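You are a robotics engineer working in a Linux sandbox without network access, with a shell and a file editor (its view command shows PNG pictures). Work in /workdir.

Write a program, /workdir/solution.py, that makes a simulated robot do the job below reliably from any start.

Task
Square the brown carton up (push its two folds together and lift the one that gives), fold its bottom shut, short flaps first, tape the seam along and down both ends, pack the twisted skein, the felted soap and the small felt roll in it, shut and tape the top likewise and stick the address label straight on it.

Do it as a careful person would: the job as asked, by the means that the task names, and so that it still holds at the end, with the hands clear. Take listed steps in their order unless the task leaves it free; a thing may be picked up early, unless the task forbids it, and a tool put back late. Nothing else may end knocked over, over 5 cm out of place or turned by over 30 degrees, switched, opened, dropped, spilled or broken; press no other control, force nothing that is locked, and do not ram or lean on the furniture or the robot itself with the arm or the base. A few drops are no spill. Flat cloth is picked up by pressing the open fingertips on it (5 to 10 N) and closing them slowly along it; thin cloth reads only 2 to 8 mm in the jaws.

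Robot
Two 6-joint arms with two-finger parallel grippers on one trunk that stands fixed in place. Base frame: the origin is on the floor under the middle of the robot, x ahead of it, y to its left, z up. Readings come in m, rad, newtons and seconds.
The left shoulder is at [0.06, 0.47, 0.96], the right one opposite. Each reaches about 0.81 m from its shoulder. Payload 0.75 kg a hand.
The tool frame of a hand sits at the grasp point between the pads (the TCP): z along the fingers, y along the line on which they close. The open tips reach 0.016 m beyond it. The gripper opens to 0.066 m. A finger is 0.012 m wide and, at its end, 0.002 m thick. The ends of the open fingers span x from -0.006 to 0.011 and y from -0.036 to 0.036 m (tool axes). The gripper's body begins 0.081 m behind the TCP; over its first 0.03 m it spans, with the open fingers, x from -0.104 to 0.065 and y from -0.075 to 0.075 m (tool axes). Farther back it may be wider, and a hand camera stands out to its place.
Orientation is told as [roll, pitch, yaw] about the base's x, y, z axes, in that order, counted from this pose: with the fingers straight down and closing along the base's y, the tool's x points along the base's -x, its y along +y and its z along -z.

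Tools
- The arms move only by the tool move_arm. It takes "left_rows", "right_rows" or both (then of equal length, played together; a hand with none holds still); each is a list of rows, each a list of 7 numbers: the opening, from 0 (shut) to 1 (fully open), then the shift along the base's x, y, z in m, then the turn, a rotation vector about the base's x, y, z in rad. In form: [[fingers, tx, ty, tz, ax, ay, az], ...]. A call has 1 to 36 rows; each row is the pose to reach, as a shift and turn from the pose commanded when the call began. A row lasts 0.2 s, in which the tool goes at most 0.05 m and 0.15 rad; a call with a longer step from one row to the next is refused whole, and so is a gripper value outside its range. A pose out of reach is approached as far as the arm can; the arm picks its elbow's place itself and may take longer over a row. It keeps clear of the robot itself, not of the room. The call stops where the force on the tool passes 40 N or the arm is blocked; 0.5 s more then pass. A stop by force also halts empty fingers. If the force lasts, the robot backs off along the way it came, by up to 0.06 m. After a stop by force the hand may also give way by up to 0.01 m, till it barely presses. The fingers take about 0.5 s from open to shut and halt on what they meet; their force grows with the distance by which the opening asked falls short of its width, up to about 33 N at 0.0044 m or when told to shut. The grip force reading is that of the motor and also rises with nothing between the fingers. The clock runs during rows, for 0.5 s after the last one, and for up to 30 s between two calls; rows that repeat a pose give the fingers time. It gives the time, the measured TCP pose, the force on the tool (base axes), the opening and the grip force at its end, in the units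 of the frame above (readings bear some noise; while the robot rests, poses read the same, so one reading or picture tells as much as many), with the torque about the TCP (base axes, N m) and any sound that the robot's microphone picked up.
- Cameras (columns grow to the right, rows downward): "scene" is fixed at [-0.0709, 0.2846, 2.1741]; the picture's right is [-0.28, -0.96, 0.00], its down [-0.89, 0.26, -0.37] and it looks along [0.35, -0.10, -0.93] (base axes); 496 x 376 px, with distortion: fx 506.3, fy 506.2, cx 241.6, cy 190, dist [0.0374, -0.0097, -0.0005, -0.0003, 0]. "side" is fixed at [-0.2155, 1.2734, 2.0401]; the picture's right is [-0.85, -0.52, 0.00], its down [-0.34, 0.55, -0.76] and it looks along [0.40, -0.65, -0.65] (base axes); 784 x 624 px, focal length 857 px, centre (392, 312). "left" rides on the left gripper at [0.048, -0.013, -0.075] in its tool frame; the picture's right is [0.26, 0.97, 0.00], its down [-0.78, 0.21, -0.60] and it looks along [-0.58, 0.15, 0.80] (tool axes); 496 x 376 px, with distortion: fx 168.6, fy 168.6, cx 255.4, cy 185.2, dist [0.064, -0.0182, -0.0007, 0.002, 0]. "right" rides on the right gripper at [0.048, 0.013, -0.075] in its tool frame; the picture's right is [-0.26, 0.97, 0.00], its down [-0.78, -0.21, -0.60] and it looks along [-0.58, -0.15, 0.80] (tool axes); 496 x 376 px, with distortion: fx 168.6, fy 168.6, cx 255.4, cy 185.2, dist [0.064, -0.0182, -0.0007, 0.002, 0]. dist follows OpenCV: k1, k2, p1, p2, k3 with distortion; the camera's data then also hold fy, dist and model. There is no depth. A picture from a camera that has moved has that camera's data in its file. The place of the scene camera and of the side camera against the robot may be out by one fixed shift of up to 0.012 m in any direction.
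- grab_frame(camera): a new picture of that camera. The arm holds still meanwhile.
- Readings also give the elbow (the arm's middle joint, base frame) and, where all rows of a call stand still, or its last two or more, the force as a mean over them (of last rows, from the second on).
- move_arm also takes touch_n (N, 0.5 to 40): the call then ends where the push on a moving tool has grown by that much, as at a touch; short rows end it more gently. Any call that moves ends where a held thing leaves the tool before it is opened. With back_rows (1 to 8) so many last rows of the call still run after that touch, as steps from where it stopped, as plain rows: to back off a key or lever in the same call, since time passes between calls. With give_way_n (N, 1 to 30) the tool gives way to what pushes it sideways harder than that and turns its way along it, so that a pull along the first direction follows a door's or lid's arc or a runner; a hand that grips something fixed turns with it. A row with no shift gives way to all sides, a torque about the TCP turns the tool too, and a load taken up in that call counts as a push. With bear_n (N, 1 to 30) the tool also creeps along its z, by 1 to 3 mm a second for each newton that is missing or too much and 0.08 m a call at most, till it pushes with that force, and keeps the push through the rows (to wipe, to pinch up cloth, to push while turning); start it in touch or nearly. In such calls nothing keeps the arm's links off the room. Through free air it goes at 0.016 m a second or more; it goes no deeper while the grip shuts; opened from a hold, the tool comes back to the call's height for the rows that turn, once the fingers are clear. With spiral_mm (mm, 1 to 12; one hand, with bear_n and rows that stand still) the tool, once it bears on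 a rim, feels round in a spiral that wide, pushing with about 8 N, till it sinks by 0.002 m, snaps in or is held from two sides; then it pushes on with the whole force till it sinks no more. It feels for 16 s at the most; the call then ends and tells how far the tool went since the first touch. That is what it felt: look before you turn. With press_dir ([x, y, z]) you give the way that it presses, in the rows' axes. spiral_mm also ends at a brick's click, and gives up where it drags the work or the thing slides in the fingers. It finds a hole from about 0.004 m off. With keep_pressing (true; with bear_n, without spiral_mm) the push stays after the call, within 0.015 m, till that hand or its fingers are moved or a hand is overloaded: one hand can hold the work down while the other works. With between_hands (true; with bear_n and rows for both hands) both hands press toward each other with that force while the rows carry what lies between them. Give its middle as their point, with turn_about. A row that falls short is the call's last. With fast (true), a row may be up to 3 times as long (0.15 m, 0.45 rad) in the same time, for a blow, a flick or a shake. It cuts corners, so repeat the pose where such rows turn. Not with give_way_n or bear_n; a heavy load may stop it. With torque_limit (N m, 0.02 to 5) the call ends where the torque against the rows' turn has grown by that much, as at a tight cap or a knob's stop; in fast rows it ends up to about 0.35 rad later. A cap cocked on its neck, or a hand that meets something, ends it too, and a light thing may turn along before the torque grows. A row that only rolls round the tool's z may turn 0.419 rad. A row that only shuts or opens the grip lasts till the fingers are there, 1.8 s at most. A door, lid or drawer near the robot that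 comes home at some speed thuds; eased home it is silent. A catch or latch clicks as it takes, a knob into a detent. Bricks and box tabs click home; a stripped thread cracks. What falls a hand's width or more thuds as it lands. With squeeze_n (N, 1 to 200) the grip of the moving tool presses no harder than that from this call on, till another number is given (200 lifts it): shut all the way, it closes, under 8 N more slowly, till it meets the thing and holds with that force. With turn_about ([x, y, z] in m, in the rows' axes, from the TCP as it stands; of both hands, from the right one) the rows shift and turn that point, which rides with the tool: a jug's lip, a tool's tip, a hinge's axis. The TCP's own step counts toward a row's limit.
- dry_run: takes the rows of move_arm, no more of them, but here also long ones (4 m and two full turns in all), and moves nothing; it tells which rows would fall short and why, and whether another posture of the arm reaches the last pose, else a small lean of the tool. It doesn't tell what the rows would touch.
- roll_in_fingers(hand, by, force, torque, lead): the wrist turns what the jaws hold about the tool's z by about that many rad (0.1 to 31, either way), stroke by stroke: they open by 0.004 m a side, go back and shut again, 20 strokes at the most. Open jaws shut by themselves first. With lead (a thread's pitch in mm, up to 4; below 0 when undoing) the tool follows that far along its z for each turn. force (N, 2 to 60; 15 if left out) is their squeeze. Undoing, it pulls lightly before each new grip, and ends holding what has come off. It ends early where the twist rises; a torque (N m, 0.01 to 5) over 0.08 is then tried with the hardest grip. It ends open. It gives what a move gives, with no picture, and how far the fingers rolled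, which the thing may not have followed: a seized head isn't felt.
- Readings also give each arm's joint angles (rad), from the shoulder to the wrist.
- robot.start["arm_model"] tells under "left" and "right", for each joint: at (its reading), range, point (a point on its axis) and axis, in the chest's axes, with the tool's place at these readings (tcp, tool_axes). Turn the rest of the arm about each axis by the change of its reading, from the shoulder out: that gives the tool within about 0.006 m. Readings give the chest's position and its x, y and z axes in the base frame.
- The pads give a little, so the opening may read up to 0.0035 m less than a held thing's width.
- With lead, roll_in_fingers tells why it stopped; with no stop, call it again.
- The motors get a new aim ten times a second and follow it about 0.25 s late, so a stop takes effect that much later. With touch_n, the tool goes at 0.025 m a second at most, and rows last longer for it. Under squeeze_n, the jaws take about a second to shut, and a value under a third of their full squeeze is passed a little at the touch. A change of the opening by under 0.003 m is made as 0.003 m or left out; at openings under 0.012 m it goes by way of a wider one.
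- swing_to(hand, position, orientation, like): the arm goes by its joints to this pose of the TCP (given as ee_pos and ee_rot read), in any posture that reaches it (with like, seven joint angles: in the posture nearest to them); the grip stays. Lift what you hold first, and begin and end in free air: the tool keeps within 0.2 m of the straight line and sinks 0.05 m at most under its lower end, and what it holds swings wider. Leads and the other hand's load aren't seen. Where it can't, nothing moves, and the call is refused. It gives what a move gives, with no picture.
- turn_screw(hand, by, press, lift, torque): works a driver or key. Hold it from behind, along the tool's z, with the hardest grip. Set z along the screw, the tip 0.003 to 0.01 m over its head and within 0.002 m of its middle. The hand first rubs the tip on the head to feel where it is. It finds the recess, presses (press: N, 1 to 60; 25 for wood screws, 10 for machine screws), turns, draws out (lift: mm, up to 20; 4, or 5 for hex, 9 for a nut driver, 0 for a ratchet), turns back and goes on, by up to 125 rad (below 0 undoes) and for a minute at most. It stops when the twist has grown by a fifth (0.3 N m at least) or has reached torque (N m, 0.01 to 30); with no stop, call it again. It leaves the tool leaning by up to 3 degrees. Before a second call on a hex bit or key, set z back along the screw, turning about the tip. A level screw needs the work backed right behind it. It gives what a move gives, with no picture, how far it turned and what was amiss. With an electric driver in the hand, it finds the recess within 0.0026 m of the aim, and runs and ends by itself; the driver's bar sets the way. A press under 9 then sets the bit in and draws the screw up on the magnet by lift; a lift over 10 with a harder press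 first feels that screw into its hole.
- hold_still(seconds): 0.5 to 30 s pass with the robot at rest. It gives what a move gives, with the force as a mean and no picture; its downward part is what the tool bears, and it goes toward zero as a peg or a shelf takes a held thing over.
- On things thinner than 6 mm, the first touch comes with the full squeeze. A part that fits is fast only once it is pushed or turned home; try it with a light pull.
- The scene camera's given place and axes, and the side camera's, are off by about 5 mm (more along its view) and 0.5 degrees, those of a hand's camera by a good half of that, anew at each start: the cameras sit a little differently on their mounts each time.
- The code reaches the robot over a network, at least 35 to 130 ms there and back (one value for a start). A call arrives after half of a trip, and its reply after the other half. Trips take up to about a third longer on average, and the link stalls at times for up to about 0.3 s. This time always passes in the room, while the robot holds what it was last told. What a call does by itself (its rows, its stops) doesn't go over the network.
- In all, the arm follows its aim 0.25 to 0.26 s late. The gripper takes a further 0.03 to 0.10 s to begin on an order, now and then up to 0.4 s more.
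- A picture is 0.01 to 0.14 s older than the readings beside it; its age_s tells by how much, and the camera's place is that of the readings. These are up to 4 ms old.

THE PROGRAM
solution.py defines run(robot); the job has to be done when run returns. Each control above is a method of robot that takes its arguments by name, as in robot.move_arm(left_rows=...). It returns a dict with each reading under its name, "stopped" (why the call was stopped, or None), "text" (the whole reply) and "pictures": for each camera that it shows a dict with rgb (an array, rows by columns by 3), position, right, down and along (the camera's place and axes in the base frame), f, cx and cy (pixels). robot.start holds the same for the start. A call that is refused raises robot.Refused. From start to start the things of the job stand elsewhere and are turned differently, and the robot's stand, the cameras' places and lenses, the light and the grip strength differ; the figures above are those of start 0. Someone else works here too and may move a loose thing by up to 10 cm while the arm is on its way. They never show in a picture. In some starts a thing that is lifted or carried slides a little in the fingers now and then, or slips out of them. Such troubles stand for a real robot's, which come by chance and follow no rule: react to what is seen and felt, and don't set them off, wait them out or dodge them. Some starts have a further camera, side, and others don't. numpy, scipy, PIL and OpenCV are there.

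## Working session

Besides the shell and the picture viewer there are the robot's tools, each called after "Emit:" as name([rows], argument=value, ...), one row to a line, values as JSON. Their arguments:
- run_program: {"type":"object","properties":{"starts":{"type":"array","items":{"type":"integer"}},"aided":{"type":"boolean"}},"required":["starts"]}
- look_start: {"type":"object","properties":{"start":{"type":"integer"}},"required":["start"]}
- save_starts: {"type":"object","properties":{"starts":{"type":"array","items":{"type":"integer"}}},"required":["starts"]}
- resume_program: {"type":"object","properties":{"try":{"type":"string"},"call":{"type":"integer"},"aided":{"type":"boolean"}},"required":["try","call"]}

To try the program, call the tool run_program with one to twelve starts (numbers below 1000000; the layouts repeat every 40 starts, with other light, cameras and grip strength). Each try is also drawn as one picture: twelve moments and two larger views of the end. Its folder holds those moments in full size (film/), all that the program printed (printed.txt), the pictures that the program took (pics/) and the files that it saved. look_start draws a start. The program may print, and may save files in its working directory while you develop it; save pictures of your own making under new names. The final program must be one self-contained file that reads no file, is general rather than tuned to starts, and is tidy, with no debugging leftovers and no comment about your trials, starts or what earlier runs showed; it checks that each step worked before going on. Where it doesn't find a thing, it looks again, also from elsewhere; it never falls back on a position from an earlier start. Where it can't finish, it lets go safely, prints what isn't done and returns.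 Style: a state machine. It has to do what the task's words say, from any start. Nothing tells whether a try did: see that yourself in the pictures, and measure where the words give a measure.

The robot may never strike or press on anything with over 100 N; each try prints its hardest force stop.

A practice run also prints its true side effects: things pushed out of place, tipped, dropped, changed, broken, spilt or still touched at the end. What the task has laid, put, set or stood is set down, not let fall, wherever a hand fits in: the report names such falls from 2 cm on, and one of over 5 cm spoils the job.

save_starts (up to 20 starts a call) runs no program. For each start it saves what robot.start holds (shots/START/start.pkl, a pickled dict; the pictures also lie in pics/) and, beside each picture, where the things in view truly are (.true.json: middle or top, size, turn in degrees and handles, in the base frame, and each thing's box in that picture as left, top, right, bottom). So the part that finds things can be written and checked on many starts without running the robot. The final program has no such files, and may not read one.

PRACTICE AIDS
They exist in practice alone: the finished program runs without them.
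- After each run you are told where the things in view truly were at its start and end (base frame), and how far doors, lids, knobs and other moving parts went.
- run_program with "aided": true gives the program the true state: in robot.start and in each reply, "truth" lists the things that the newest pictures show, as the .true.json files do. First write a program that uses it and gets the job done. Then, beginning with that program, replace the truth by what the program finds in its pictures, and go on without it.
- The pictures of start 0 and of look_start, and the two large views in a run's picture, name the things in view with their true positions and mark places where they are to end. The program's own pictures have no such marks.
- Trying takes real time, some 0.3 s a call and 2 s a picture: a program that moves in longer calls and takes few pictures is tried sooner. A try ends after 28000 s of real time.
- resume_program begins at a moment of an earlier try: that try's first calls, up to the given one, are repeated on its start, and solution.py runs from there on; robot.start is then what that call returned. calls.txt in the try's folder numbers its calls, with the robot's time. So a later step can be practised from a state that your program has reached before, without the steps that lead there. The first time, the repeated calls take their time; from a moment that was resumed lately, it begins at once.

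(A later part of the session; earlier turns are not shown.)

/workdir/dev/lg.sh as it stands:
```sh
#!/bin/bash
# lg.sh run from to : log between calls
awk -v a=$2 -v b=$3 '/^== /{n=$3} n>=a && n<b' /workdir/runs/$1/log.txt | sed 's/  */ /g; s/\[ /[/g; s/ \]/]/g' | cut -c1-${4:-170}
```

Emit:
run_program(starts=[8,9,11,12,13,14], aided=true)

```text
start 8: the program ran to its end; ended at 826 s after 474 calls; force stops 0; side effects: none; picture: runs/115_start8/film.png
truly, at the start (base frame, m): brown carton middle [0.46, 0.125, 0.742], turned -87.0 degrees; twisted skein middle [0.377, 0.327, 0.758], turned 96.0 degrees; brown carton inside top [0.415, 0.122, 0.813], turned -87.0 degrees; felted soap middle [0.474, 0.333, 0.756], turned -94.0 degrees; small felt roll middle [0.496, 0.465, 0.759], turned -143.0 degrees; address label middle [0.563, -0.435, 0.815], turned -72.0 degrees; brown carton back bottom flap middle [0.382, -0.02, 0.751], turned to 0.0 degrees (shut 90.0, open 0.0); brown carton back wall middle [0.468, -0.015, 0.751], turned to 178.0 degrees (shut 90.0, open 0.0); brown carton front bottom flap middle [0.374, 0.12, 0.742], turned to 0.0 degrees (shut 90.0, open 0.0); brown carton left bottom flap middle [0.375, 0.155, 0.748], turned to 0.0 degrees (shut 90.0, open 0.0); brown carton left wall middle [0.458, 0.16, 0.748], turned to 2.0 degrees (shut 90.0, open 0.0); leaflet middle [0.718, 0.324, 0.887], turned -89.0 degrees; brown carton left top flap middle [0.54, 0.165, 0.748], turned to 0.0 degrees (shut 90.0, open 0.0); brown carton back top flap middle [0.554, -0.01, 0.751], turned to 0.0 degrees (shut 90.0, open 0.0); brown carton front top flap middle [0.546, 0.13, 0.742], turned to 0.0 degrees (shut 90.0, open 0.0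); teal tape gun middle [0.514, -0.268, 0.769], turned 3.0 degrees
truly, at the end (base frame, m): brown carton middle [0.421, -0.002, 0.792], turned -169.0 degrees; twisted skein middle [0.391, 0.017, 0.766], turned -166.0 degrees; brown carton inside top [0.408, 0.069, 0.748], turned -169.0 degrees; felted soap middle [0.374, 0.091, 0.762], turned 10.0 degrees; small felt roll middle [0.374, 0.051, 0.789], turned 14.0 degrees; address label middle [0.563, -0.435, 0.815], turned -72.0 degrees; brown carton back top flap middle [0.387, 0.142, 0.878], turned to -7.0 degrees (shut 90.0, open 0.0); brown carton front top flap middle [0.422, -0.006, 0.878], turned to -6.7 degrees (shut 90.0, open 0.0); brown carton right top flap middle [0.3, 0.048, 0.875], turned to 1.1 degrees (shut 90.0, open 0.0); brown carton back wall middle [0.388, 0.138, 0.792], turned to 92.7 degrees (shut 90.0, open 0.0); brown carton left top flap middle [0.51, 0.089, 0.875], turned to -1.3 degrees (shut 90.0, open 0.0); brown carton right wall middle [0.3, 0.048, 0.792], turned to 87.3 degrees (shut 90.0, open 0.0); brown carton left wall middle [0.509, 0.089, 0.792], turned to 87.3 degrees (shut 90.0, open 0.0); brown carton back bottom flap middle [0.394, 0.103, 0.742], turned to 90.0 degrees (shut 90.0, open 0.0); brown carton front bottom flap middle [0.414, 0.033, 0.742], turned to 90.0 degrees (shut 90.0, open 0.0); brown carton right bottom flap middle [0.334, 0.056, 0.745], turned to 89.7 degrees (shut 90.0, open 0.0)
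truly, parts that move: brown carton back bottom flap turns from 90 (shut) to 0 (open) degrees: 0 at the start, 0 to 90.4 on the way, 90 at the end; brown carton back wall turns from 90 (shut) to 0 (open) degrees: 178 at the start, 45 to 178 on the way, 92.7 at the end; brown carton front bottom flap turns from 90 (shut) to 0 (open) degrees: 0 at the start, -4.8 to 90.7 on the way, 90 at the end; brown carton left bottom flap turns from 90 (shut) to 0 (open) degrees: 0 at the start, -2.8 to 104 on the way, 89.7 at the end; brown carton left wall turns from 90 (shut) to 0 (open) degrees: 2 at the start, 2 to 135 on the way, 87.3 at the end; brown carton left top flap turns from 90 (shut) to 0 (open) degrees: 0 at the start, -13.7 to 0 on the way, -1.3 at the end; brown carton back top flap turns from 90 (shut) to 0 (open) degrees: 0 at the start, -79.1 to 2.1 on the way, -7 at the end; brown carton front top flap turns from 90 (shut) to 0 (open) degrees: 0 at the start, -79.4 to 18.1 on the way, -6.7 at the end
  FIT 216 on  0.401 0.049 -1 sh-0 q0.85 -4,-3,1@2/-1 -3,-7,0@0/1 -4,-12,0@7/0 -6,-8,1@6/4
  FIT 220 on  0.400 0.049 -0 sh-1 q0.85 -5,-3,1@3/-1 -5,-7,1@0/1 -5,-12,0@12/0 -7,-8,-0@7/4
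  choose right [0.025, 42.0, 0.0, 0.025, 42.0, 0.0] [ 0.7  0.9  0.6  0.6  1.3 -1.1] 9.00
  REACH pinch:1432 right short 0.047 to [0.467 0.067 0.883] q [ 0.75  1.06  0.58  0.67  1.15 -1.18]
fold_short: no flap is between the fingers
  choose right [0.025, 42.0, 0.0, 0.025, 42.0, 0.0] [ 0.7  1.   0.6  0.7  1.3 -1.1] 10.21
  REACH pinch:1432 right short 0.056 to [0.463 0.065 0.882] q [ 0.75  1.07  0.58  0.68  1.18 -1.18]
fold_short: no flap is between the fingers
  choose right [0.025, 42.0, 0.0, 0.025, 42.0, 0.0] [ 0.7  1.   0.6  0.7  1.3 -1.1] 10.09
  REACH pinch:1432 right short 0.056 to [0.462 0.066 0.882] q [ 0.75  1.07  0.58  0.68  1.17 -1.19]
fold_short: no flap is between the fingers
  choose right [0.025, 42.0, 0.0, 0.025, 42.0, 0.0] [ 0.7  1.   0.6  0.7  1.3 -1.1] 10.67
  REACH pinch:1432 right short 0.061 to [0.46  0.066 0.881] q [ 0.75  1.07  0.58  0.68  1.18 -1.2 ]
fold_short: no flap is between the fingers
  choose right [0.025, 42.0, 0.0, 0.025, 42.0, 0.0] [ 0.7  1.   0.6  0.7  1.3 -1.1] 10.55
  REACH pinch:1432 right short 0.060 to [0.46  0.066 0.881] q [ 0.75  1.07  0.58  0.68  1.18 -1.2 ]
fold_short: no flap is between the fingers
  choose right [0.025, 42.0, 0.0, 0.025, 42.0, 0.0] [ 0.7  1.   0.6  0.7  1.3 -1.1] 10.59
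  REACH pinch:1432 right short 0.060 to [0.46  0.066 0.881] q [ 0.75  1.07  0.58  0.68  1.18 -1.2 ]
fold_short: no flap is between the fingers
survey@0 make_room@31 inspect_lying@37 make_room@41 square@41 inspect_lying@60 stand_up@64 short@78 crease_far@97 near@110 right@133 left@139 take_gun@146 right_gun@153 tape@156 put_gun@185 check_tape@190 tip_over@198 set_upright@216 spread@230 pick@242 stow@255 pick@267 stow@276 pick@289 stow@298 pick@309 gather@315 short@327 recover@339 inspect@346 short@351 recover@363 inspect@371 short@376 recover@388 inspect@396 short@401 recover@413 inspect@420 short@425 recover@437 inspect@444 short@449 recover@461 inspect@469 short@474 -> fold_short

start 9: the program ran to its end; ended at 956 s after 535 calls; force stops 0; side effects: none; picture: runs/115_start9/film.png
truly, at the start (base frame, m): brown carton middle [0.388, 0.106, 0.742], turned -79.0 degrees; twisted skein middle [0.353, 0.394, 0.758], turned 94.0 degrees; brown carton inside top [0.344, 0.097, 0.813], turned -79.0 degrees; felted soap middle [0.503, 0.271, 0.756], turned -2.0 degrees; small felt roll middle [0.474, 0.393, 0.759], turned 156.0 degrees; address label middle [0.451, -0.46, 0.815], turned -56.0 degrees; brown carton left wall middle [0.382, 0.14, 0.748], turned to 2.0 degrees (shut 90.0, open 0.0); brown carton left bottom flap middle [0.301, 0.125, 0.748], turned to 0.0 degrees (shut 90.0, open 0.0); brown carton left top flap middle [0.463, 0.155, 0.748], turned to 0.0 degrees (shut 90.0, open 0.0); brown carton front bottom flap middle [0.303, 0.09, 0.742], turned to 0.0 degrees (shut 90.0, open 0.0); brown carton front top flap middle [0.473, 0.122, 0.742], turned to 0.0 degrees (shut 90.0, open 0.0); brown carton back bottom flap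 middle [0.329, -0.048, 0.751], turned to 0.0 degrees (shut 90.0, open 0.0); leaflet middle [0.661, 0.258, 0.887], turned -89.0 degrees; brown carton back wall middle [0.414, -0.032, 0.751], turned to 178.0 degrees (shut 90.0, open 0.0); brown carton back top flap middle [0.499, -0.016, 0.751], turned to 0.0 degrees (shut 90.0, open 0.0); teal tape gun middle [0.472, -0.237, 0.769], turned -3.0 degrees
truly, at the end (base frame, m): brown carton middle [0.359, -0.048, 0.792], turned 155.0 degrees; twisted skein middle [0.346, -0.014, 0.766], turned 159.0 degrees; brown carton inside top [0.39, 0.017, 0.748], turned 155.0 degrees; felted soap middle [0.382, 0.054, 0.762], turned 153.0 degrees; small felt roll middle [0.356, 0.022, 0.788], turned 158.0 degrees; address label middle [0.373, 0.005, 0.845], turned 64.0 degrees; brown carton front top flap middle [0.374, -0.016, 0.843], turned to 90.3 degrees (shut 90.0, open 0.0); brown carton right top flap middle [0.323, 0.05, 0.839], turned to 90.0 degrees (shut 90.0, open 0.0); brown carton back top flap middle [0.399, 0.052, 0.843], turned to 90.3 degrees (shut 90.0, open 0.0); brown carton left top flap middle [0.451, -0.014, 0.831], turned to 102.7 degrees (shut 90.0, open 0.0); brown carton back wall middle [0.414, 0.084, 0.792], turned to 92.8 degrees (shut 90.0, open 0.0); brown carton right wall middle [0.29, 0.063, 0.792], turned to 87.2 degrees (shut 90.0, open 0.0); brown carton left wall middle [0.484, -0.027, 0.792], turned to 87.2 degrees (shut 90.0, open 0.0); teal tape gun middle [0.47, -0.241, 0.769], turned -3.0 degrees; brown carton front bottom flap middle [0.374, -0.016, 0.742], turned to 90.0 degrees (shut 90.0, open 0.0); brown carton back bottom flap middle [0.399, 0.052, 0.742], turned to 90.0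 degrees (shut 90.0, open 0.0)
truly, parts that move: brown carton left wall turns from 90 (shut) to 0 (open) degrees: 2 at the start, 2 to 135 on the way, 87.2 at the end; brown carton left bottom flap turns from 90 (shut) to 0 (open) degrees: 0 at the start, -2.8 to 108.2 on the way, 89.7 at the end; brown carton left top flap turns from 90 (shut) to 0 (open) degrees: 0 at the start, -2.2 to 172 on the way, 102.7 at the end; brown carton front bottom flap turns from 90 (shut) to 0 (open) degrees: 0 at the start, -18.1 to 90.8 on the way, 90 at the end; brown carton front top flap turns from 90 (shut) to 0 (open) degrees: 0 at the start, -80.6 to 90.7 on the way, 90.3 at the end; brown carton back bottom flap turns from 90 (shut) to 0 (open) degrees: 0 at the start, -26.5 to 90.4 on the way, 90 at the end; brown carton back wall turns from 90 (shut) to 0 (open) degrees: 178 at the start, 45 to 178 on the way, 92.8 at the end; brown carton back top flap turns from 90 (shut) to 0 (open) degrees: 0 at the start, -78.8 to 90.3 on the way, 90.3 at the end
  FIT 80 bot 0.303 -0.061 -24 sh-17 q0.79 -15,8,-0@75/-0 2,-2,-0@-12/-12 -16,10,-0@7/1 -33,20,-0@-10/-4
  FIT 84 bot 0.306 -0.065 -23 sh-15 q0.78 -12,6,-0@76/-0 2,-3,-0@-12/-12 -13,5,-0@5/1 -27,14,-0@-9/-4
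  FIT 89 bot 0.324 -0.079 -25 sh-20 q0.75 -20,5,-1@-17/-1 -5,-3,-0@-12/-12 -18,10,-0@100/-3 -33,18,-0@-11/-4
  choose left [-0.025, 10.0, 180.0, -0.025, 10.0, 180.0] [1.3 0.7 0.6 0.1 1.7 2.8] 7.19
  REACH pinch:1432 left short 0.025 to [ 0.202 -0.111  0.95 ] q [1.3  0.87 0.58 0.07 1.54 2.82]
  REACH true_up:1523 left short 0.023 to [0.367 0.123 0.958] q [0.81 0.54 1.13 0.07 1.67 1.  ]
  FIT 125 bot 0.358 0.018 -77 sh2 q0.82 -2,-2,-1@42/41 6,-1,-1@-9/-15 14,3,-0@94/102 5,-0,1@-10/-11
  choose right [30.0, 12.0] [ 1.2  0.2  2.6  0.2 -1.  -0.6] 2.83
  FIT 261 on  0.352 0.051 0 sh0 q0.82 -1,-2,1@1/-1 -1,-7,-0@-5/1 -1,-12,0@-0/1 -2,-7,1@8/7
  FIT 265 on  0.352 0.049 0 sh-1 q0.83 -1,-3,1@1/-1 -2,-8,1@-4/1 -1,-13,0@1/1 -2,-8,0@10/7
  choose right [0.025, 42.0, 0.0, 0.025, 42.0, 0.0] [ 0.8  0.9  0.6  0.6  1.2 -1.1] 3.95
  REACH pinch:1432 right short 0.009 to [0.45  0.082 0.887] q [ 0.79  1.06  0.58  0.66  1.14 -1.16]
  REACH true_up:1523 right short 0.009 to [ 0.402 -0.074  0.888] q [ 1.09  0.48  1.67 -0.94  0.83  1.47]
survey@0 make_room@31 square@31 inspect_lying@50 stand_up@54 spread@68 short@80 spread@94 short@106 crease_far@125 gather@139 near@151 right@174 left@180 take_gun@187 right_gun@194 tape@197 put_gun@226 check_tape@231 tip_over@239 set_upright@261 spread@275 pick@287 stow@296 pick@308 stow@320 pick@334 stow@344 pick@354 gather@360 short@372 crease_far@391 near@404 right@427 left@433 take_gun@440 right_gun@447 tape@450 put_gun@479 check_tape@484 take_label@495 stick_label@504 press_label@522 -> done

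start 11: the program ran to its end; ended at 862 s after 480 calls; force stops 0; side effects: none; picture: runs/115_start11/film.png
truly, at the start (base frame, m): brown carton middle [0.41, 0.197, 0.742], turned -84.0 degrees; twisted skein middle [0.412, 0.452, 0.758], turned -79.0 degrees; brown carton inside top [0.366, 0.193, 0.813], turned -84.0 degrees; felted soap middle [0.506, 0.401, 0.756], turned -73.0 degrees; small felt roll middle [0.594, 0.43, 0.759], turned 91.0 degrees; address label middle [0.622, -0.394, 0.815], turned -72.0 degrees; brown carton back bottom flap middle [0.339, 0.049, 0.751], turned to 0.0 degrees (shut 90.0, open 0.0); brown carton back wall middle [0.425, 0.058, 0.751], turned to 178.0 degrees (shut 90.0, open 0.0); brown carton left bottom flap middle [0.325, 0.224, 0.748], turned to 0.0 degrees (shut 90.0, open 0.0); brown carton left wall middle [0.407, 0.232, 0.748], turned to 2.0 degrees (shut 90.0, open 0.0); brown carton front bottom flap middle [0.324, 0.189, 0.742], turned to 0.0 degrees (shut 90.0, open 0.0); brown carton back top flap middle [0.51, 0.067, 0.751], turned to 0.0 degrees (shut 90.0, open 0.0); brown carton left top flap middle [0.489, 0.241, 0.748], turned to 0.0 degrees (shut 90.0, open 0.0); brown carton front top flap middle [0.496, 0.206, 0.742], turned to 0.0 degrees (shut 90.0, open 0.0); teal tape gun middle [0.55, -0.167, 0.769], turned 16.0 degrees; leaflet middle [0.727, 0.4, 0.887], turned -90.0 degrees
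truly, at the end (base frame, m): brown carton middle [0.418, -0.002, 0.792], turned -171.0 degrees; twisted skein middle [0.386, 0.016, 0.766], turned 10.0 degrees; felted soap middle [0.374, 0.092, 0.762], turned 10.0 degrees; small felt roll middle [0.371, 0.051, 0.789], turned -168.0 degrees; address label middle [0.622, -0.394, 0.815], turned -72.0 degrees; brown carton back top flap middle [0.389, 0.145, 0.878], turned to -9.4 degrees (shut 90.0, open 0.0); brown carton front top flap middle [0.418, -0.005, 0.879], turned to -5.0 degrees (shut 90.0, open 0.0); brown carton right top flap middle [0.298, 0.052, 0.875], turned to -0.3 degrees (shut 90.0, open 0.0); brown carton back wall middle [0.389, 0.139, 0.792], turned to 92.8 degrees (shut 90.0, open 0.0); brown carton left top flap middle [0.51, 0.086, 0.875], turned to -1.4 degrees (shut 90.0, open 0.0); brown carton right wall middle [0.298, 0.053, 0.792], turned to 87.2 degrees (shut 90.0, open 0.0); brown carton left wall middle [0.509, 0.085, 0.792], turned to 87.2 degrees (shut 90.0, open 0.0); brown carton back bottom flap middle [0.395, 0.104, 0.742], turned to 90.0 degrees (shut 90.0, open 0.0); brown carton front bottom flap middle [0.412, 0.034, 0.742], turned to 90.0 degrees (shut 90.0, open 0.0); brown carton right bottom flap middle [0.333, 0.059, 0.745], turned to 89.7 degrees (shut 90.0, open 0.0); teal tape gun middle [0.556, -0.165, 0.769], turned 16.0 degrees
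truly, parts that move: brown carton back bottom flap turns from 90 (shut) to 0 (open) degrees: 0 at the start, -18.5 to 90.5 on the way, 90 at the end; brown carton back wall turns from 90 (shut) to 0 (open) degrees: 178 at the start, 45 to 178 on the way, 92.8 at the end; brown carton left bottom flap turns from 90 (shut) to 0 (open) degrees: 0 at the start, -2.1 to 104.2 on the way, 89.7 at the end; brown carton left wall turns from 90 (shut) to 0 (open) degrees: 2 at the start, 2 to 135 on the way, 87.2 at the end; brown carton front bottom flap turns from 90 (shut) to 0 (open) degrees: 0 at the start, -15.2 to 90.7 on the way, 90 at the end; brown carton back top flap turns from 90 (shut) to 0 (open) degrees: 0 at the start, -78.3 to 4.4 on the way, -9.4 at the end; brown carton left top flap turns from 90 (shut) to 0 (open) degrees: 0 at the start, -6.4 to 0 on the way, -1.4 at the end; brown carton front top flap turns from 90 (shut) to 0 (open) degrees: 0 at the start, -76.5 to 22 on the way, -5 at the end
  REACH square:1404 right short 0.023 to [0.417 0.088 0.829] q [ 0.96  1.03  0.71  0.18  0.99 -0.77]
  REACH square:1405 right short 0.023 to [ 0.419 -0.046  0.97 ] q [ 0.87  0.82  0.58 -0.    1.74 -0.8 ]
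  choose left [0.015, -20.0, 0.0, 10.0] [ 1.6  0.5  2.  -1.3  1.4  2.5] 3.34
  FIT 227 on  0.406 0.046 -1 sh-0 q0.89 -1,3,1@3/-1 -1,-2,0@7/0 -1,-7,0@15/0 -1,-2,1@8/6
  choose right [0.025, 42.0, 0.0, 0.025, 42.0, 0.0] [ 0.7  1.   0.6  0.6  1.2 -1.1] 10.07
  REACH pinch:1432 right short 0.060 to [0.463 0.067 0.881] q [ 0.76  1.07  0.58  0.67  1.14 -1.17]
fold_short: no flap is between the fingers
  choose right [0.025, 42.0, 0.0, 0.025, 42.0, 0.0] [ 0.7  1.   0.6  0.7  1.3 -1.1] 10.74
  REACH pinch:1432 right short 0.064 to [0.46  0.065 0.881] q [ 0.76  1.07  0.58  0.68  1.16 -1.16]
fold_short: no flap is between the fingers
  choose right [0.025, 42.0, 0.0, 0.025, 42.0, 0.0] [ 0.7  1.   0.6  0.6  1.2 -1.1] 10.19
  REACH pinch:1432 right short 0.061 to [0.462 0.067 0.881] q [ 0.76  1.07  0.58  0.67  1.14 -1.17]
fold_short: no flap is between the fingers
  choose right [0.025, 42.0, 0.0, 0.025, 42.0, 0.0] [ 0.7  1.   0.6  0.7  1.3 -1.1] 10.74
  REACH pinch:1432 right short 0.065 to [0.46  0.065 0.881] q [ 0.76  1.07  0.58  0.68  1.16 -1.17]
fold_short: no flap is between the fingers
  choose right [0.025, 42.0, 0.0, 0.025, 42.0, 0.0] [ 0.7  1.   0.6  0.6  1.2 -1.1] 10.15
  REACH pinch:1432 right short 0.061 to [0.462 0.068 0.881] q [ 0.76  1.07  0.58  0.67  1.14 -1.17]
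fold_short: no flap is between the fingers
  choose right [0.025, 42.0, 0.0, 0.025, 42.0, 0.0] [ 0.7  1.   0.6  0.6  1.2 -1.1] 10.20
  REACH pinch:1432 right short 0.061 to [0.462 0.068 0.881] q [ 0.76  1.07  0.58  0.67  1.14 -1.17]
fold_short: no flap is between the fingers
survey@0 make_room@31 square@31 inspect_lying@50 stand_up@54 spread@68 short@80 crease_far@99 near@112 right@135 left@141 take_gun@148 right_gun@155 tape@160 put_gun@191 check_tape@196 tip_over@204 set_upright@222 spread@237 pick@249 stow@260 pick@272 stow@282 pick@295 stow@304 pick@315 gather@321 short@333 recover@345 inspect@352 short@357 recover@369 inspect@376 short@381 recover@393 inspect@401 short@406 recover@418 inspect@425 short@430 recover@442 inspect@450 short@455 recover@467 inspect@475 short@480 -> fold_short

start 12: the program ran to its end; ended at 888 s after 502 calls; force stops 0; side effects: none; picture: runs/115_start12/film.png
truly, at the start (base frame, m): brown carton middle [0.436, 0.102, 0.742], turned -91.0 degrees; twisted skein middle [0.355, 0.396, 0.758], turned -84.0 degrees; brown carton inside top [0.391, 0.102, 0.813], turned -91.0 degrees; felted soap middle [0.487, 0.394, 0.756], turned 17.0 degrees; small felt roll middle [0.465, 0.291, 0.759], turned -164.0 degrees; address label middle [0.556, -0.432, 0.815], turned -110.0 degrees; brown carton back bottom flap middle [0.347, -0.037, 0.751], turned to 0.0 degrees (shut 90.0, open 0.0); leaflet middle [0.656, 0.356, 0.887], turned -87.0 degrees; brown carton back wall middle [0.433, -0.038, 0.751], turned to 178.0 degrees (shut 90.0, open 0.0); brown carton front bottom flap middle [0.349, 0.103, 0.742], turned to 0.0 degrees (shut 90.0, open 0.0); brown carton left bottom flap middle [0.354, 0.138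, 0.748], turned to 0.0 degrees (shut 90.0, open 0.0); brown carton back top flap middle [0.52, -0.04, 0.751], turned to 0.0 degrees (shut 90.0, open 0.0); brown carton left wall middle [0.436, 0.137, 0.748], turned to 2.0 degrees (shut 90.0, open 0.0); brown carton left top flap middle [0.519, 0.135, 0.748], turned to 0.0 degrees (shut 90.0, open 0.0); brown carton front top flap middle [0.522, 0.1, 0.742], turned to 0.0 degrees (shut 90.0, open 0.0); teal tape gun middle [0.508, -0.246, 0.769], turned -5.0 degrees
truly, at the end (base frame, m): brown carton middle [0.354, -0.049, 0.792], turned 154.0 degrees; twisted skein middle [0.34, -0.016, 0.766], turned -24.0 degrees; brown carton inside top [0.386, 0.016, 0.748], turned 154.0 degrees; felted soap middle [0.377, 0.055, 0.762], turned 151.0 degrees; small felt roll middle [0.347, 0.021, 0.784], turned -24.0 degrees; address label middle [0.376, -0.008, 0.845], turned -116.0 degrees; brown carton front top flap middle [0.37, -0.017, 0.843], turned to 90.3 degrees (shut 90.0, open 0.0); brown carton right top flap middle [0.319, 0.05, 0.839], turned to 90.0 degrees (shut 90.0, open 0.0); brown carton back top flap middle [0.395, 0.051, 0.843], turned to 90.3 degrees (shut 90.0, open 0.0); brown carton left top flap middle [0.447, -0.016, 0.831], turned to 103.0 degrees (shut 90.0, open 0.0); brown carton back wall middle [0.411, 0.083, 0.792], turned to 92.8 degrees (shut 90.0, open 0.0); brown carton right wall middle [0.287, 0.064, 0.792], turned to 87.2 degrees (shut 90.0, open 0.0); brown carton left wall middle [0.479, -0.03, 0.792], turned to 87.2 degrees (shut 90.0, open 0.0); brown carton front bottom flap middle [0.37, -0.017, 0.742], turned to 90.0 degrees (shut 90.0, open 0.0); brown carton back bottom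 flap middle [0.395, 0.051, 0.742], turned to 90.0 degrees (shut 90.0, open 0.0); brown carton left bottom flap middle [0.446, -0.016, 0.745], turned to 89.7 degrees (shut 90.0, open 0.0)
truly, parts that move: brown carton back bottom flap turns from 90 (shut) to 0 (open) degrees: 0 at the start, -17.4 to 90.7 on the way, 90 at the end; brown carton back wall turns from 90 (shut) to 0 (open) degrees: 178 at the start, 45 to 178 on the way, 92.8 at the end; brown carton front bottom flap turns from 90 (shut) to 0 (open) degrees: 0 at the start, -14.2 to 90.7 on the way, 90 at the end; brown carton left bottom flap turns from 90 (shut) to 0 (open) degrees: 0 at the start, -2.2 to 104.5 on the way, 89.7 at the end; brown carton back top flap turns from 90 (shut) to 0 (open) degrees: 0 at the start, -76.8 to 90.4 on the way, 90.3 at the end; brown carton left wall turns from 90 (shut) to 0 (open) degrees: 2 at the start, 2 to 135 on the way, 87.2 at the end; brown carton left top flap turns from 90 (shut) to 0 (open) degrees: 0 at the start, -2.2 to 172 on the way, 103 at the end; brown carton front top flap turns from 90 (shut) to 0 (open) degrees: 0 at the start, -80.8 to 90.7 on the way, 90.3 at the end
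  FIT 158 bot 0.375 0.005 -27 sh-3 q0.80 7,-2,-0@90/103 11,-1,-0@90/90 10,3,1@90/91 6,2,1@90/90
  choose right [45.0, 7.0] [ 1.1  0.3  2.6  0.1 -1.2 -0.8] 2.83
  choose right [0.025, 42.0, 0.0, 0.025, 42.0, 0.0] [ 0.8  0.9  0.6  0.6  1.2 -1.1] 4.54
  REACH pinch:1432 right short 0.013 to [0.454 0.082 0.887] q [ 0.79  1.06  0.58  0.65  1.13 -1.14]
  REACH true_up:1523 right short 0.014 to [ 0.402 -0.074  0.888] q [ 1.09  0.47  1.67 -0.93  0.83  1.46]
survey@0 make_room@31 inspect_lying@37 make_room@41 square@41 inspect_lying@60 stand_up@64 spread@78 short@90 crease_far@109 near@122 right@145 left@151 take_gun@158 right_gun@165 tape@168 put_gun@197 check_tape@202 tip_over@210 set_upright@228 spread@242 pick@254 stow@263 pick@275 stow@285 pick@299 stow@308 pick@320 gather@326 short@338 crease_far@357 near@370 right@393 left@399 take_gun@406 right_gun@413 tape@416 put_gun@445 check_tape@450 take_label@461 stick_label@471 press_label@489 -> done

start 13: the program ran to its end; ended at 747 s after 412 calls; force stops 0; side effects: order back bottom is still touched; picture: runs/115_start13/film.png
truly, at the start (base frame, m): brown carton middle [0.443, 0.173, 0.742], turned -70.0 degrees; twisted skein middle [0.484, 0.596, 0.758], turned 59.0 degrees; brown carton inside top [0.401, 0.158, 0.813], turned -70.0 degrees; felted soap middle [0.47, 0.378, 0.756], turned 27.0 degrees; small felt roll middle [0.594, 0.383, 0.759], turned -94.0 degrees; address label middle [0.596, -0.326, 0.815], turned -115.0 degrees; brown carton back bottom flap middle [0.411, 0.012, 0.751], turned to 0.0 degrees (shut 90.0, open 0.0); brown carton front bottom flap middle [0.362, 0.143, 0.742], turned to 0.0 degrees (shut 90.0, open 0.0); brown carton left bottom flap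 middle [0.353, 0.177, 0.748], turned to 0.0 degrees (shut 90.0, open 0.0); brown carton back wall middle [0.492, 0.042, 0.751], turned to 178.0 degrees (shut 90.0, open 0.0); brown carton left wall middle [0.431, 0.206, 0.748], turned to 2.0 degrees (shut 90.0, open 0.0); brown carton back top flap middle [0.573, 0.072, 0.751], turned to 0.0 degrees (shut 90.0, open 0.0); brown carton front top flap middle [0.524, 0.203, 0.742], turned to 0.0 degrees (shut 90.0, open 0.0); brown carton left top flap middle [0.508, 0.235, 0.748], turned to 0.0 degrees (shut 90.0, open 0.0); teal tape gun middle [0.591, -0.128, 0.769], turned 9.0 degrees; leaflet middle [0.716, 0.388, 0.887], turned -86.0 degrees
truly, at the end (base frame, m): brown carton middle [0.46, 0.173, 0.983], turned -100.0 degrees; twisted skein middle [0.484, 0.596, 0.758], turned 59.0 degrees; brown carton inside top [0.456, 0.212, 1.058], turned -100.0 degrees; felted soap middle [0.47, 0.378, 0.756], turned 27.0 degrees; small felt roll middle [0.594, 0.383, 0.759], turned -94.0 degrees; address label middle [0.596, -0.326, 0.815], turned -115.0 degrees; brown carton back bottom flap middle [0.467, 0.22, 1.092], turned to 89.8 degrees (shut 90.0, open 0.0); brown carton right bottom flap middle [0.449, 0.144, 1.091], turned to 102.1 degrees (shut 90.0, open 0.0); brown carton front bottom flap middle [0.433, 0.202, 1.031], turned to 89.7 degrees (shut 90.0, open 0.0); brown carton back wall middle [0.528, 0.214, 1.102], turned to 92.8 degrees (shut 90.0, open 0.0); brown carton left bottom flap middle [0.464, 0.272, 1.027], turned to 89.7 degrees (shut 90.0, open 0.0); brown carton right wall middle [0.477, 0.1, 1.091], turned to 87.2 degrees (shut 90.0, open 0.0); brown carton left wall middle [0.511, 0.287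, 0.995], turned to 87.2 degrees (shut 90.0, open 0.0); brown carton back top flap middle [0.602, 0.184, 1.07], turned to 0.5 degrees (shut 90.0, open 0.0); brown carton right top flap middle [0.547, 0.071, 1.06], turned to 0.7 degrees (shut 90.0, open 0.0); brown carton front top flap middle [0.535, 0.144, 0.953], turned to 4.6 degrees (shut 90.0, open 0.0)
truly, parts that move: brown carton back bottom flap turns from 90 (shut) to 0 (open) degrees: 0 at the start, -16.6 to 90.7 on the way, 89.8 at the end; brown carton front bottom flap turns from 90 (shut) to 0 (open) degrees: 0 at the start, -14 to 90.7 on the way, 89.7 at the end; brown carton left bottom flap turns from 90 (shut) to 0 (open) degrees: 0 at the start, -2.1 to 104.5 on the way, 89.7 at the end; brown carton back wall turns from 90 (shut) to 0 (open) degrees: 178 at the start, 45 to 178 on the way, 92.8 at the end; brown carton left wall turns from 90 (shut) to 0 (open) degrees: 2 at the start, 2 to 135 on the way, 87.2 at the end; brown carton back top flap turns from 90 (shut) to 0 (open) degrees: 0 at the start, -0.8 to 5.9 on the way, 0.5 at the end; brown carton front top flap turns from 90 (shut) to 0 (open) degrees: 0 at the start, 0 to 21.5 on the way, 4.6 at the end; brown carton left top flap turns from 90 (shut) to 0 (open) degrees: 0 at the start, -2.8 to 0 on the way, -0.7 at the end
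0.429 -0.396  1.428] q [ 0.22 -0.48  1.81 -3.    0.27  3.03]
  FIT 296 bot 0.457 -0.042 -20 sh-4 q0.41 ? ? ? ?
  FIT 300 bot 0.411 -0.081 7 sh0 q0.41 ? ? ? ?
  FIT 304 bot 0.625 -0.001 -76 sh-5 q0.39 ? ? ? ?
inspect: the carton does not show as it should
  REACH let_go:1445 right short 0.009 to [ 0.435 -0.149  1.167] q [ 0.54  0.49  0.58  0.46  1.87 -1.02]
  FIT 314 bot 0.441 -0.079 -6 sh-1 q0.42 ? ? ? ?
  FIT 318 bot 0.395 0.044 -7 sh-2 q0.41 ? ? ? ?
  FIT 322 bot 0.624 -0.001 -77 sh-4 q0.41 ? ? ? ?
inspect: the carton does not show as it should
  REACH let_go:1445 right short 0.009 to [ 0.435 -0.149  1.167] q [ 0.54  0.49  0.58  0.46  1.87 -1.02]
  FIT 332 bot 0.433 0.000 12 sh-12 q0.43 ? ? ? ?
  FIT 336 bot 0.405 0.055 1 sh-6 q0.40 ? ? ? ?
  FIT 340 bot 0.632 -0.011 -89 sh-3 q0.45 ? ? ? ?
inspect: the carton does not show as it should
  REACH let_go:1445 right short 0.009 to [ 0.435 -0.149  1.167] q [ 0.54  0.49  0.58  0.46  1.87 -1.02]
  FIT 350 bot 0.435 -0.009 7 sh-7 q0.42 ? ? ? ?
  FIT 354 bot 0.387 0.066 4 sh-4 q0.41 ? ? ? ?
  FIT 358 bot 0.633 -0.012 -87 sh-5 q0.49 ? ? ? ?
inspect: the carton does not show as it should
  REACH let_go:1445 right short 0.009 to [ 0.435 -0.149  1.167] q [ 0.54  0.49  0.58  0.46  1.87 -1.02]
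  FIT 368 bot 0.435 -0.007 7 sh-7 q0.42 ? ? ? ?
  FIT 372 bot 0.384 0.077 6 sh-3 q0.40 ? ? ? ?
  FIT 376 bot 0.633 -0.011 -87 sh-3 q0.45 ? ? ? ?
inspect: the carton does not show as it should
  REACH let_go:1445 right short 0.009 to [ 0.435 -0.149  1.167] q [ 0.54  0.49  0.58  0.46  1.87 -1.02]
  FIT 386 bot 0.433 0.000 12 sh-12 q0.46 ? ? ? ?
  FIT 390 bot 0.387 0.074 1 sh-4 q0.43 ? ? ? ?
  FIT 394 bot 0.634 -0.010 -88 sh-2 q0.48 ? ? ? ?
inspect: the carton does not show as it should
  REACH let_go:1445 right short 0.009 to [ 0.435 -0.149  1.167] q [ 0.54  0.49  0.58  0.46  1.87 -1.02]
  FIT 404 bot 0.433 0.000 12 sh-12 q0.44 ? ? ? ?
  FIT 408 bot 0.387 0.073 -1 sh-2 q0.43 ? ? ? ?
  FIT 412 bot 0.222 -0.121 -28 sh-6 q0.39 ? ? ? ?
inspect: the carton does not show as it should
survey@0 make_room@31 inspect_lying@37 make_room@41 square@41 inspect_lying@61 stand_up@65 spread@79 short@91 crease_far@110 near@123 right@146 left@152 take_gun@159 right_gun@166 tape@171 right_gun@199 tape@202 right_gun@226 tape@229 right_gun@255 tape@258 right_gun@276 recover@280 inspect@292 recover@304 inspect@310 recover@322 inspect@328 recover@340 inspect@346 recover@358 inspect@364 recover@376 inspect@382 recover@394 inspect@400 recover@412 -> recover

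start 14: the program ran to its end; ended at 1022 s after 565 calls; force stops 0; side effects: none; picture: runs/115_start14/film.png
truly, at the start (base frame, m): brown carton middle [0.465, 0.21, 0.742], turned -90.0 degrees; twisted skein middle [0.327, 0.544, 0.758], turned 99.0 degrees; brown carton inside top [0.42, 0.21, 0.813], turned -90.0 degrees; felted soap middle [0.476, 0.488, 0.756], turned 35.0 degrees; small felt roll middle [0.584, 0.46, 0.759], turned 84.0 degrees; address label middle [0.495, -0.31, 0.815], turned -90.0 degrees; brown carton back bottom flap middle [0.379, 0.07, 0.751], turned to 0.0 degrees (shut 90.0, open 0.0); brown carton back wall middle [0.465, 0.07, 0.751], turned to 178.0 degrees (shut 90.0, open 0.0); brown carton front bottom flap middle [0.379, 0.21, 0.742], turned to 0.0 degrees (shut 90.0, open 0.0); brown carton left bottom flap middle [0.383, 0.245, 0.748], turned to 0.0 degrees (shut 90.0, open 0.0); brown carton left wall middle [0.465, 0.245, 0.748], turned to 2.0 degrees (shut 90.0, open 0.0); brown carton back top flap middle [0.551, 0.07, 0.751], turned to 0.0 degrees (shut 90.0, open 0.0); teal tape gun middle [0.489, -0.144, 0.769], turned 6.0 degrees; brown carton front top flap middle [0.551, 0.21, 0.742], turned to 0.0 degrees (shut 90.0, open 0.0); brown carton left top flap middle [0.547, 0.245, 0.748], turned to 0.0 degrees (shut 90.0, open 0.0); leaflet middle [0.684, 0.42, 0.887], turned -90.0 degrees
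truly, at the end (base frame, m): brown carton middle [0.355, -0.002, 0.792], turned 154.0 degrees; twisted skein middle [0.338, 0.029, 0.766], turned 154.0 degrees; brown carton inside top [0.386, 0.063, 0.748], turned 154.0 degrees; felted soap middle [0.377, 0.103, 0.762], turned 154.0 degrees; small felt roll middle [0.352, 0.067, 0.78], turned -25.0 degrees; address label middle [0.379, 0.039, 0.845], turned -115.0 degrees; brown carton right top flap middle [0.319, 0.096, 0.839], turned to 90.0 degrees (shut 90.0, open 0.0); brown carton front top flap middle [0.37, 0.03, 0.843], turned to 90.3 degrees (shut 90.0, open 0.0); brown carton back top flap middle [0.395, 0.098, 0.843], turned to 90.3 degrees (shut 90.0, open 0.0); brown carton left top flap middle [0.447, 0.032, 0.832], turned to 102.2 degrees (shut 90.0, open 0.0); brown carton back wall middle [0.411, 0.13, 0.792], turned to 92.8 degrees (shut 90.0, open 0.0); brown carton right wall middle [0.286, 0.11, 0.792], turned to 87.2 degrees (shut 90.0, open 0.0); brown carton left wall middle [0.479, 0.018, 0.792], turned to 87.2 degrees (shut 90.0, open 0.0); teal tape gun middle [0.49, -0.146, 0.769], turned 7.0 degrees; brown carton front bottom flap middle [0.37, 0.03, 0.742], turned to 90.0 degrees (shut 90.0, open 0.0); brown carton back bottom flap middle [0.395, 0.098, 0.742], turned to 90.0 degrees (shut 90.0, open 0.0)
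truly, parts that move: brown carton back bottom flap turns from 90 (shut) to 0 (open) degrees: 0 at the start, -17 to 90.4 on the way, 90 at the end; brown carton back wall turns from 90 (shut) to 0 (open) degrees: 178 at the start, 45 to 178 on the way, 92.8 at the end; brown carton front bottom flap turns from 90 (shut) to 0 (open) degrees: 0 at the start, -13.8 to 90.8 on the way, 90 at the end; brown carton left bottom flap turns from 90 (shut) to 0 (open) degrees: 0 at the start, -1.9 to 105.6 on the way, 89.7 at the end; brown carton left wall turns from 90 (shut) to 0 (open) degrees: 2 at the start, 2 to 135 on the way, 87.2 at the end; brown carton back top flap turns from 90 (shut) to 0 (open) degrees: 0 at the start, -78.5 to 90.4 on the way, 90.3 at the end; brown carton front top flap turns from 90 (shut) to 0 (open) degrees: 0 at the start, -79.6 to 90.7 on the way, 90.3 at the end; brown carton left top flap turns from 90 (shut) to 0 (open) degrees: 0 at the start, -2.4 to 172 on the way, 102.2 at the end
  choose right [0.17, 51.597, 12.0] [ 0.9  1.1  0.6  0.   1.3 -0. ] 2.88
  FIT 90 bot 0.295 0.035 -25 sh-17 q0.72 -17,9,-0@-28/-0 -0,0,-0@-3/-4 -16,12,-0@18/1 -33,22,-0@-6/-1
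  FIT 94 bot 0.296 0.034 -24 sh-18 q0.77 -16,9,-0@-24/-0 1,-2,-0@-4/-4 -16,9,-0@3/1 -33,21,-0@-6/-1
  FIT 98 bot 0.302 0.026 -24 sh-11 q0.79 -9,1,-0@-18/-0 0,-4,-0@-3/-4 -10,0,-0@4/1 -19,6,-0@-1/-1
  FIT 104 bot 0.291 0.031 -29 sh-13 q0.62 -3,9,-35@-22/-0 -3,3,-19@0/-4 -10,2,1@8/10 -9,8,-15@-8/-1
fold_short: no flap is between the fingers
  FIT 179 bot 0.368 0.054 -26 sh-0 q0.72 5,-5,-0@101/96 4,-3,-0@-1/-2 6,-2,-0@107/106 7,-5,1@79/91
  FIT 182 bot 0.368 0.054 -26 sh-1 q0.73 5,-5,-0@101/96 3,-2,-0@-1/-2 6,-3,-0@107/106 7,-4,1@76/91
  choose right [30.0, 12.0] [ 1.2  0.3  2.4  0.3 -0.9 -0.7] 2.84
  choose right [0.025, 42.0, 0.0, 0.025, 42.0, 0.0] [ 0.8  0.9  0.6  0.6  1.3 -1.1] 5.67
  REACH pinch:1432 right short 0.011 to [0.452 0.075 0.887] q [ 0.78  1.05  0.58  0.66  1.16 -1.18]
  REACH true_up:1523 right short 0.013 to [ 0.402 -0.044  0.888] q [ 1.11  0.55  1.53 -0.88  0.89  1.4 ]
  FIT 446 upr 0.385 0.064 -27 sh3 q0.78 1,-3,-0@81/102 3,-2,-0@54/90 3,0,-0@91/92 0,-1,-0@91/91
fold_left: the long flaps have not gone down
survey@0 make_room@31 inspect_lying@37 make_room@41 square@41 inspect_lying@60 stand_up@64 spread@78 short@94 recover@106 inspect@114 short@118 crease_far@137 near@150 right@173 left@182 take_gun@189 right_gun@196 tape@201 put_gun@230 check_tape@235 tip_over@243 set_upright@265 spread@279 pick@291 stow@303 pick@315 stow@326 pick@340 stow@350 pick@361 gather@367 short@379 crease_far@398 near@410 right@433 left@439 recover@446 inspect@452 left@456 take_gun@463 right_gun@470 tape@476 put_gun@505 check_tape@510 take_label@521 stick_label@531 press_label@552 -> done
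```

```bash
cd /workdir; dev/lg.sh 115_start13 159 202 150 | grep -v "travel\|^ fit\|spot" | cut -c1-150
```

```text
== take_gun 159
 choose right [30.0, 0.0] [0.7 0.5 1.4 -0.4 0.7 -2.4] 0.42
 [163 280s take_gun:1657] r [0.549 -0.149 0.797] e[1 1 1] r0 F[1 2 2] w0.0661
 [164 282s take_gun:1658] r [0.548 -0.153 0.755] e[0 -2 0] r1 F[-5 -5 4] w0.0661
 [165 284s jaws:392] r [0.548 -0.152 0.755] e[0 -1 0] r0 F[-8 -6 3] w0.0216
 [166 286s take_gun:1665] r [0.548 -0.152 0.876] e[0 -1 -9] r1 F[2 1 -9] w0.0216 T0.19 g29
== right_gun 166
 held 55 roller [0.115 0.035 0.158] q0.80
 choose right [0.04, -70.0] [0.5 0.3 1.1 0.6 1.4 -0.5] 0.15
 held 55 roller [0.116 0.035 0.157] q0.78
 [170 300s right_gun:1685] r [0.467 -0.116 1.124] e[1 -2 -2] r0 F[1 1 -9] w0.0216 T0.18 g29
 held 33 roller [0.162 0.035 0.103] q0.76
== tape 171
 choose right [] [0.7 0.5 0.9 0.3 0.8 -0.6] 0.50
 held 31 roller [0.166 0.035 0.099] q0.76
 [174 307s roll_tape:1715] r [0.584 -0.038 1.062] e[-2 1 5] r1 F[-3 0 -2] w0.0216 T0.09 g29
 rips0
 held 28 roller [0.169 0.038 0.093] q0.75
 [176 308s roll_tape:1715] r [0.562 -0.017 1.049] e[-14 17 -5] r5 F[17 6 -3] w0.0221 T0.76 g29
 heard rip
 rips1
 held 28 roller [0.172 0.029 0.091] q0.76
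 [178 311s roll_tape:1715] r [0.53 -0.002 1.094] e[-15 15 -9] r5 F[14 4 -4] w0.0224 T0.62 g29
 heard rip
 held 29 roller [0.171 0.022 0.094] q0.76
 [180 315s roll_tape:1715] r [0.449 0.04 1.113] e[-3 1 2] r0 F[6 9 1] w0.0216 T0.23 g29
 heard rip
 held 30 roller [0.168 0.035 0.097] q0.75
 [182 317s roll_tape:1715] r [0.427 0.051 1.107] e[-1 -2 -2] r1 F[-4 -7 1] w0.0216 T0.29 g29
 held 30 roller [0.168 0.035 0.097] q0.74
 [184 318s roll_tape:1715] r [0.416 0.058 1.112] e[4 -4 -1] r2 F[-2 -6 -1] w0.0216 T0.44 g29
 heard rip
 rips3
 [185 322s tape:1749] l [0.393 0.162 0.969] e[1 -3 4] r1 F[5 -6 0] w0.0518
 choose left [-90.0] [0.5 0.6 1.1 0.8 1.5 -0.1] 0.06
 [187 326s steady:1737] l [0.443 0.082 0.928] e[0 -1 2] r0 F[2 -1 3] w0.0
 [188 328s steady:1738] l [0.441 0.082 0.911] e[-2 0 -4] r1 F[-2 3 14] w0.0
 held 30 roller [0.168 0.035 0.098] q0.74
 [190 331s roll_tape:1715] r [0.352 0.099 1.106] e[5 0 -3] r3 F[-1 -8 3] w0.0216 T0.45 g29
 heard rip, rip
 held 30 roller [0.168 0.033 0.097] q0.75
 [192 335s roll_tape:1715] r [0.255 0.153 1.075] e[4 -1 -7] r4 F[1 -11 0] w0.0216 T0.41 g28
 heard rip, rip, rip
 held 30 roller [0.168 0.031 0.099] q0.76
 [194 339s roll_tape:1715] r [0.179 0.2 1.038] e[1 3 -1] r2 F[-2 8 -2] w0.0216 T0.44 g30
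 heard rip, rip
 rips7
 held 30 roller [0.168 0.034 0.099] q0.76
 [196 342s roll_tape:1715] r [0.201 0.188 1.019] e[13 -2 -1] r4 F[-3 6 -2] w0.0224 T0.83 g28
 held 34 roller [0.16 0.045 0.107] q0.76
 [198 343s roll_tape:1715] r [0.206 0.187 0.997] e[16 -4 1] r6 F[-1 -12 -4] w0.0232 T0.89 g29
 rips0
 [199 347s tape:1754] r [0.207 0.164 1.161] e[1 0 -2] r1 F[0 -2 -9] w0.023 T0.28 g29
 REACH tape:1754 right short 0.021 to [0.194 0.155 1.169] q [1.59 0.67 0.58 -0.92 1.2 0.14]
== right_gun 199
 held 18 roller [0.181 0.047 0.058] q0.58
 choose right [0.04, -70.0] [0.5 0. 1.8 1.4 0.7 -1.3] 0.20
 heard snap
 held 34 roller [0.162 0.038 0.111] q0.76
```

```bash
cd /workdir; for s in 8 9 11 12 13 14; do echo $s; awk '/^== stand_up/{f=1} f&&/FIT/{l=$0} /^== (spread|fold_short)/{if(f){print l; exit}}' runs/115_start$s/log.txt; done; dev/lg.sh 115_start14 78 94 160 | grep -v "^ fit"
```

```text
8
  FIT 78 bot 0.433 0.052 -37 sh-20 q0.86 3,-6,-0@5/-0 1,-4,-0@3/0 1,-6,-0@-1/-0 3,-8,-0@0/0
9
  FIT 68 bot 0.388 0.036 -46 sh-19 q0.90 3,-2,-0@1/0 2,-2,-0@4/1 2,-2,-0@2/1 2,-3,-0@-0/1
11
  FIT 68 bot 0.429 0.045 -47 sh-13 q0.89 -1,-1,-0@1/-0 1,2,-0@3/1 1,2,-0@4/1 1,-0,-0@1/0
12
  FIT 78 bot 0.386 0.043 -47 sh-13 q0.89 8,0,-0@-0/-0 9,0,-0@4/1 9,1,-0@2/1 7,2,-0@-2/0
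13
  FIT 79 bot 0.428 0.041 -47 sh-15 q0.88 2,3,-0@-0/0 1,3,-0@4/1 -1,2,-0@2/1 1,2,-0@-1/0
14
  FIT 78 bot 0.385 0.037 -61 sh-18 q0.85 1,2,-0@-2/-0 1,5,-0@11/1 1,4,-0@6/1 1,1,-0@0/1
== spread 78
 choose left [35.0, 0.0] [0.6 0.4 1.2 0.6 1.1 -0.5] 0.24
 [79 148s travel:519] l [0.455 0.051 1.015] e[-1 -1 0] r0 F[-5 4 -1] w0.0656
 choose right [5.0, 180.0] [1.2 0.5 0.9 -0.3 1.5 -0.9] 0.14
 [80 150s travel:519] r [0.303 0.019 1.017] e[-4 1 1] r0 F[-4 -11 -4] w0.066
 FIT 83 bot 0.386 0.033 -61 sh-20 q0.87 1,-3,-0@2/-0 2,-3,-0@3/1 3,-1,-0@2/1 2,-1,-0@0/1
 [84 152s both_sides:1827] l [0.457 0.051 0.947] e[1 -1 1] r0 F[1 0 3] w0.0656 r [0.306 0.019 0.946] e[-1 0 -1] r0 F[1 1 3] w0.066
 [85 154s both_sides:1828] l [0.495 0.076 0.945] e[0 3 1] r0 F[-13 3 3] w0.066 r [0.284 -0.003 0.939] e[8 -4 -5] r1 F[8 7 -1] w0.066
 [86 156s both_sides:1829] l [0.488 0.069 1.031] e[-6 -5 -4] r1 F[-2 -1 -3] w0.066 r [0.283 -0.002 1.027] e[8 -3 -7] r1 F[1 -4 -5] w0.066
 [87 160s travel:519] l [0.34 0.207 1.104] e[0 0 1] r0 F[5 -3 2] w0.0656 r [0.341 -0.132 1.102] e[2 0 -1] r0 F[6 6 3] w0.066
 heard thud
 FIT 90 bot 0.295 0.035 -25 sh-17 q0.72 -17,9,-0@-28/-0 -0,0,-0@-3/-4 -16,12,-0@18/1 -33,22,-0@-6/-1
 [91 170s travel:519] l [0.261 0.162 1.103] e[0 1 0] r1 F[3 -5 3] w0.0656 r [0.264 -0.087 1.103] e[3 -1 0] r0 F[5 6 3] w0.066
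 FIT 94 bot 0.296 0.034 -24 sh-18 q0.77 -16,9,-0@-24/-0 1,-2,-0@-4/-4 -16,9,-0@3/1 -33,21,-0@-6/-1
```

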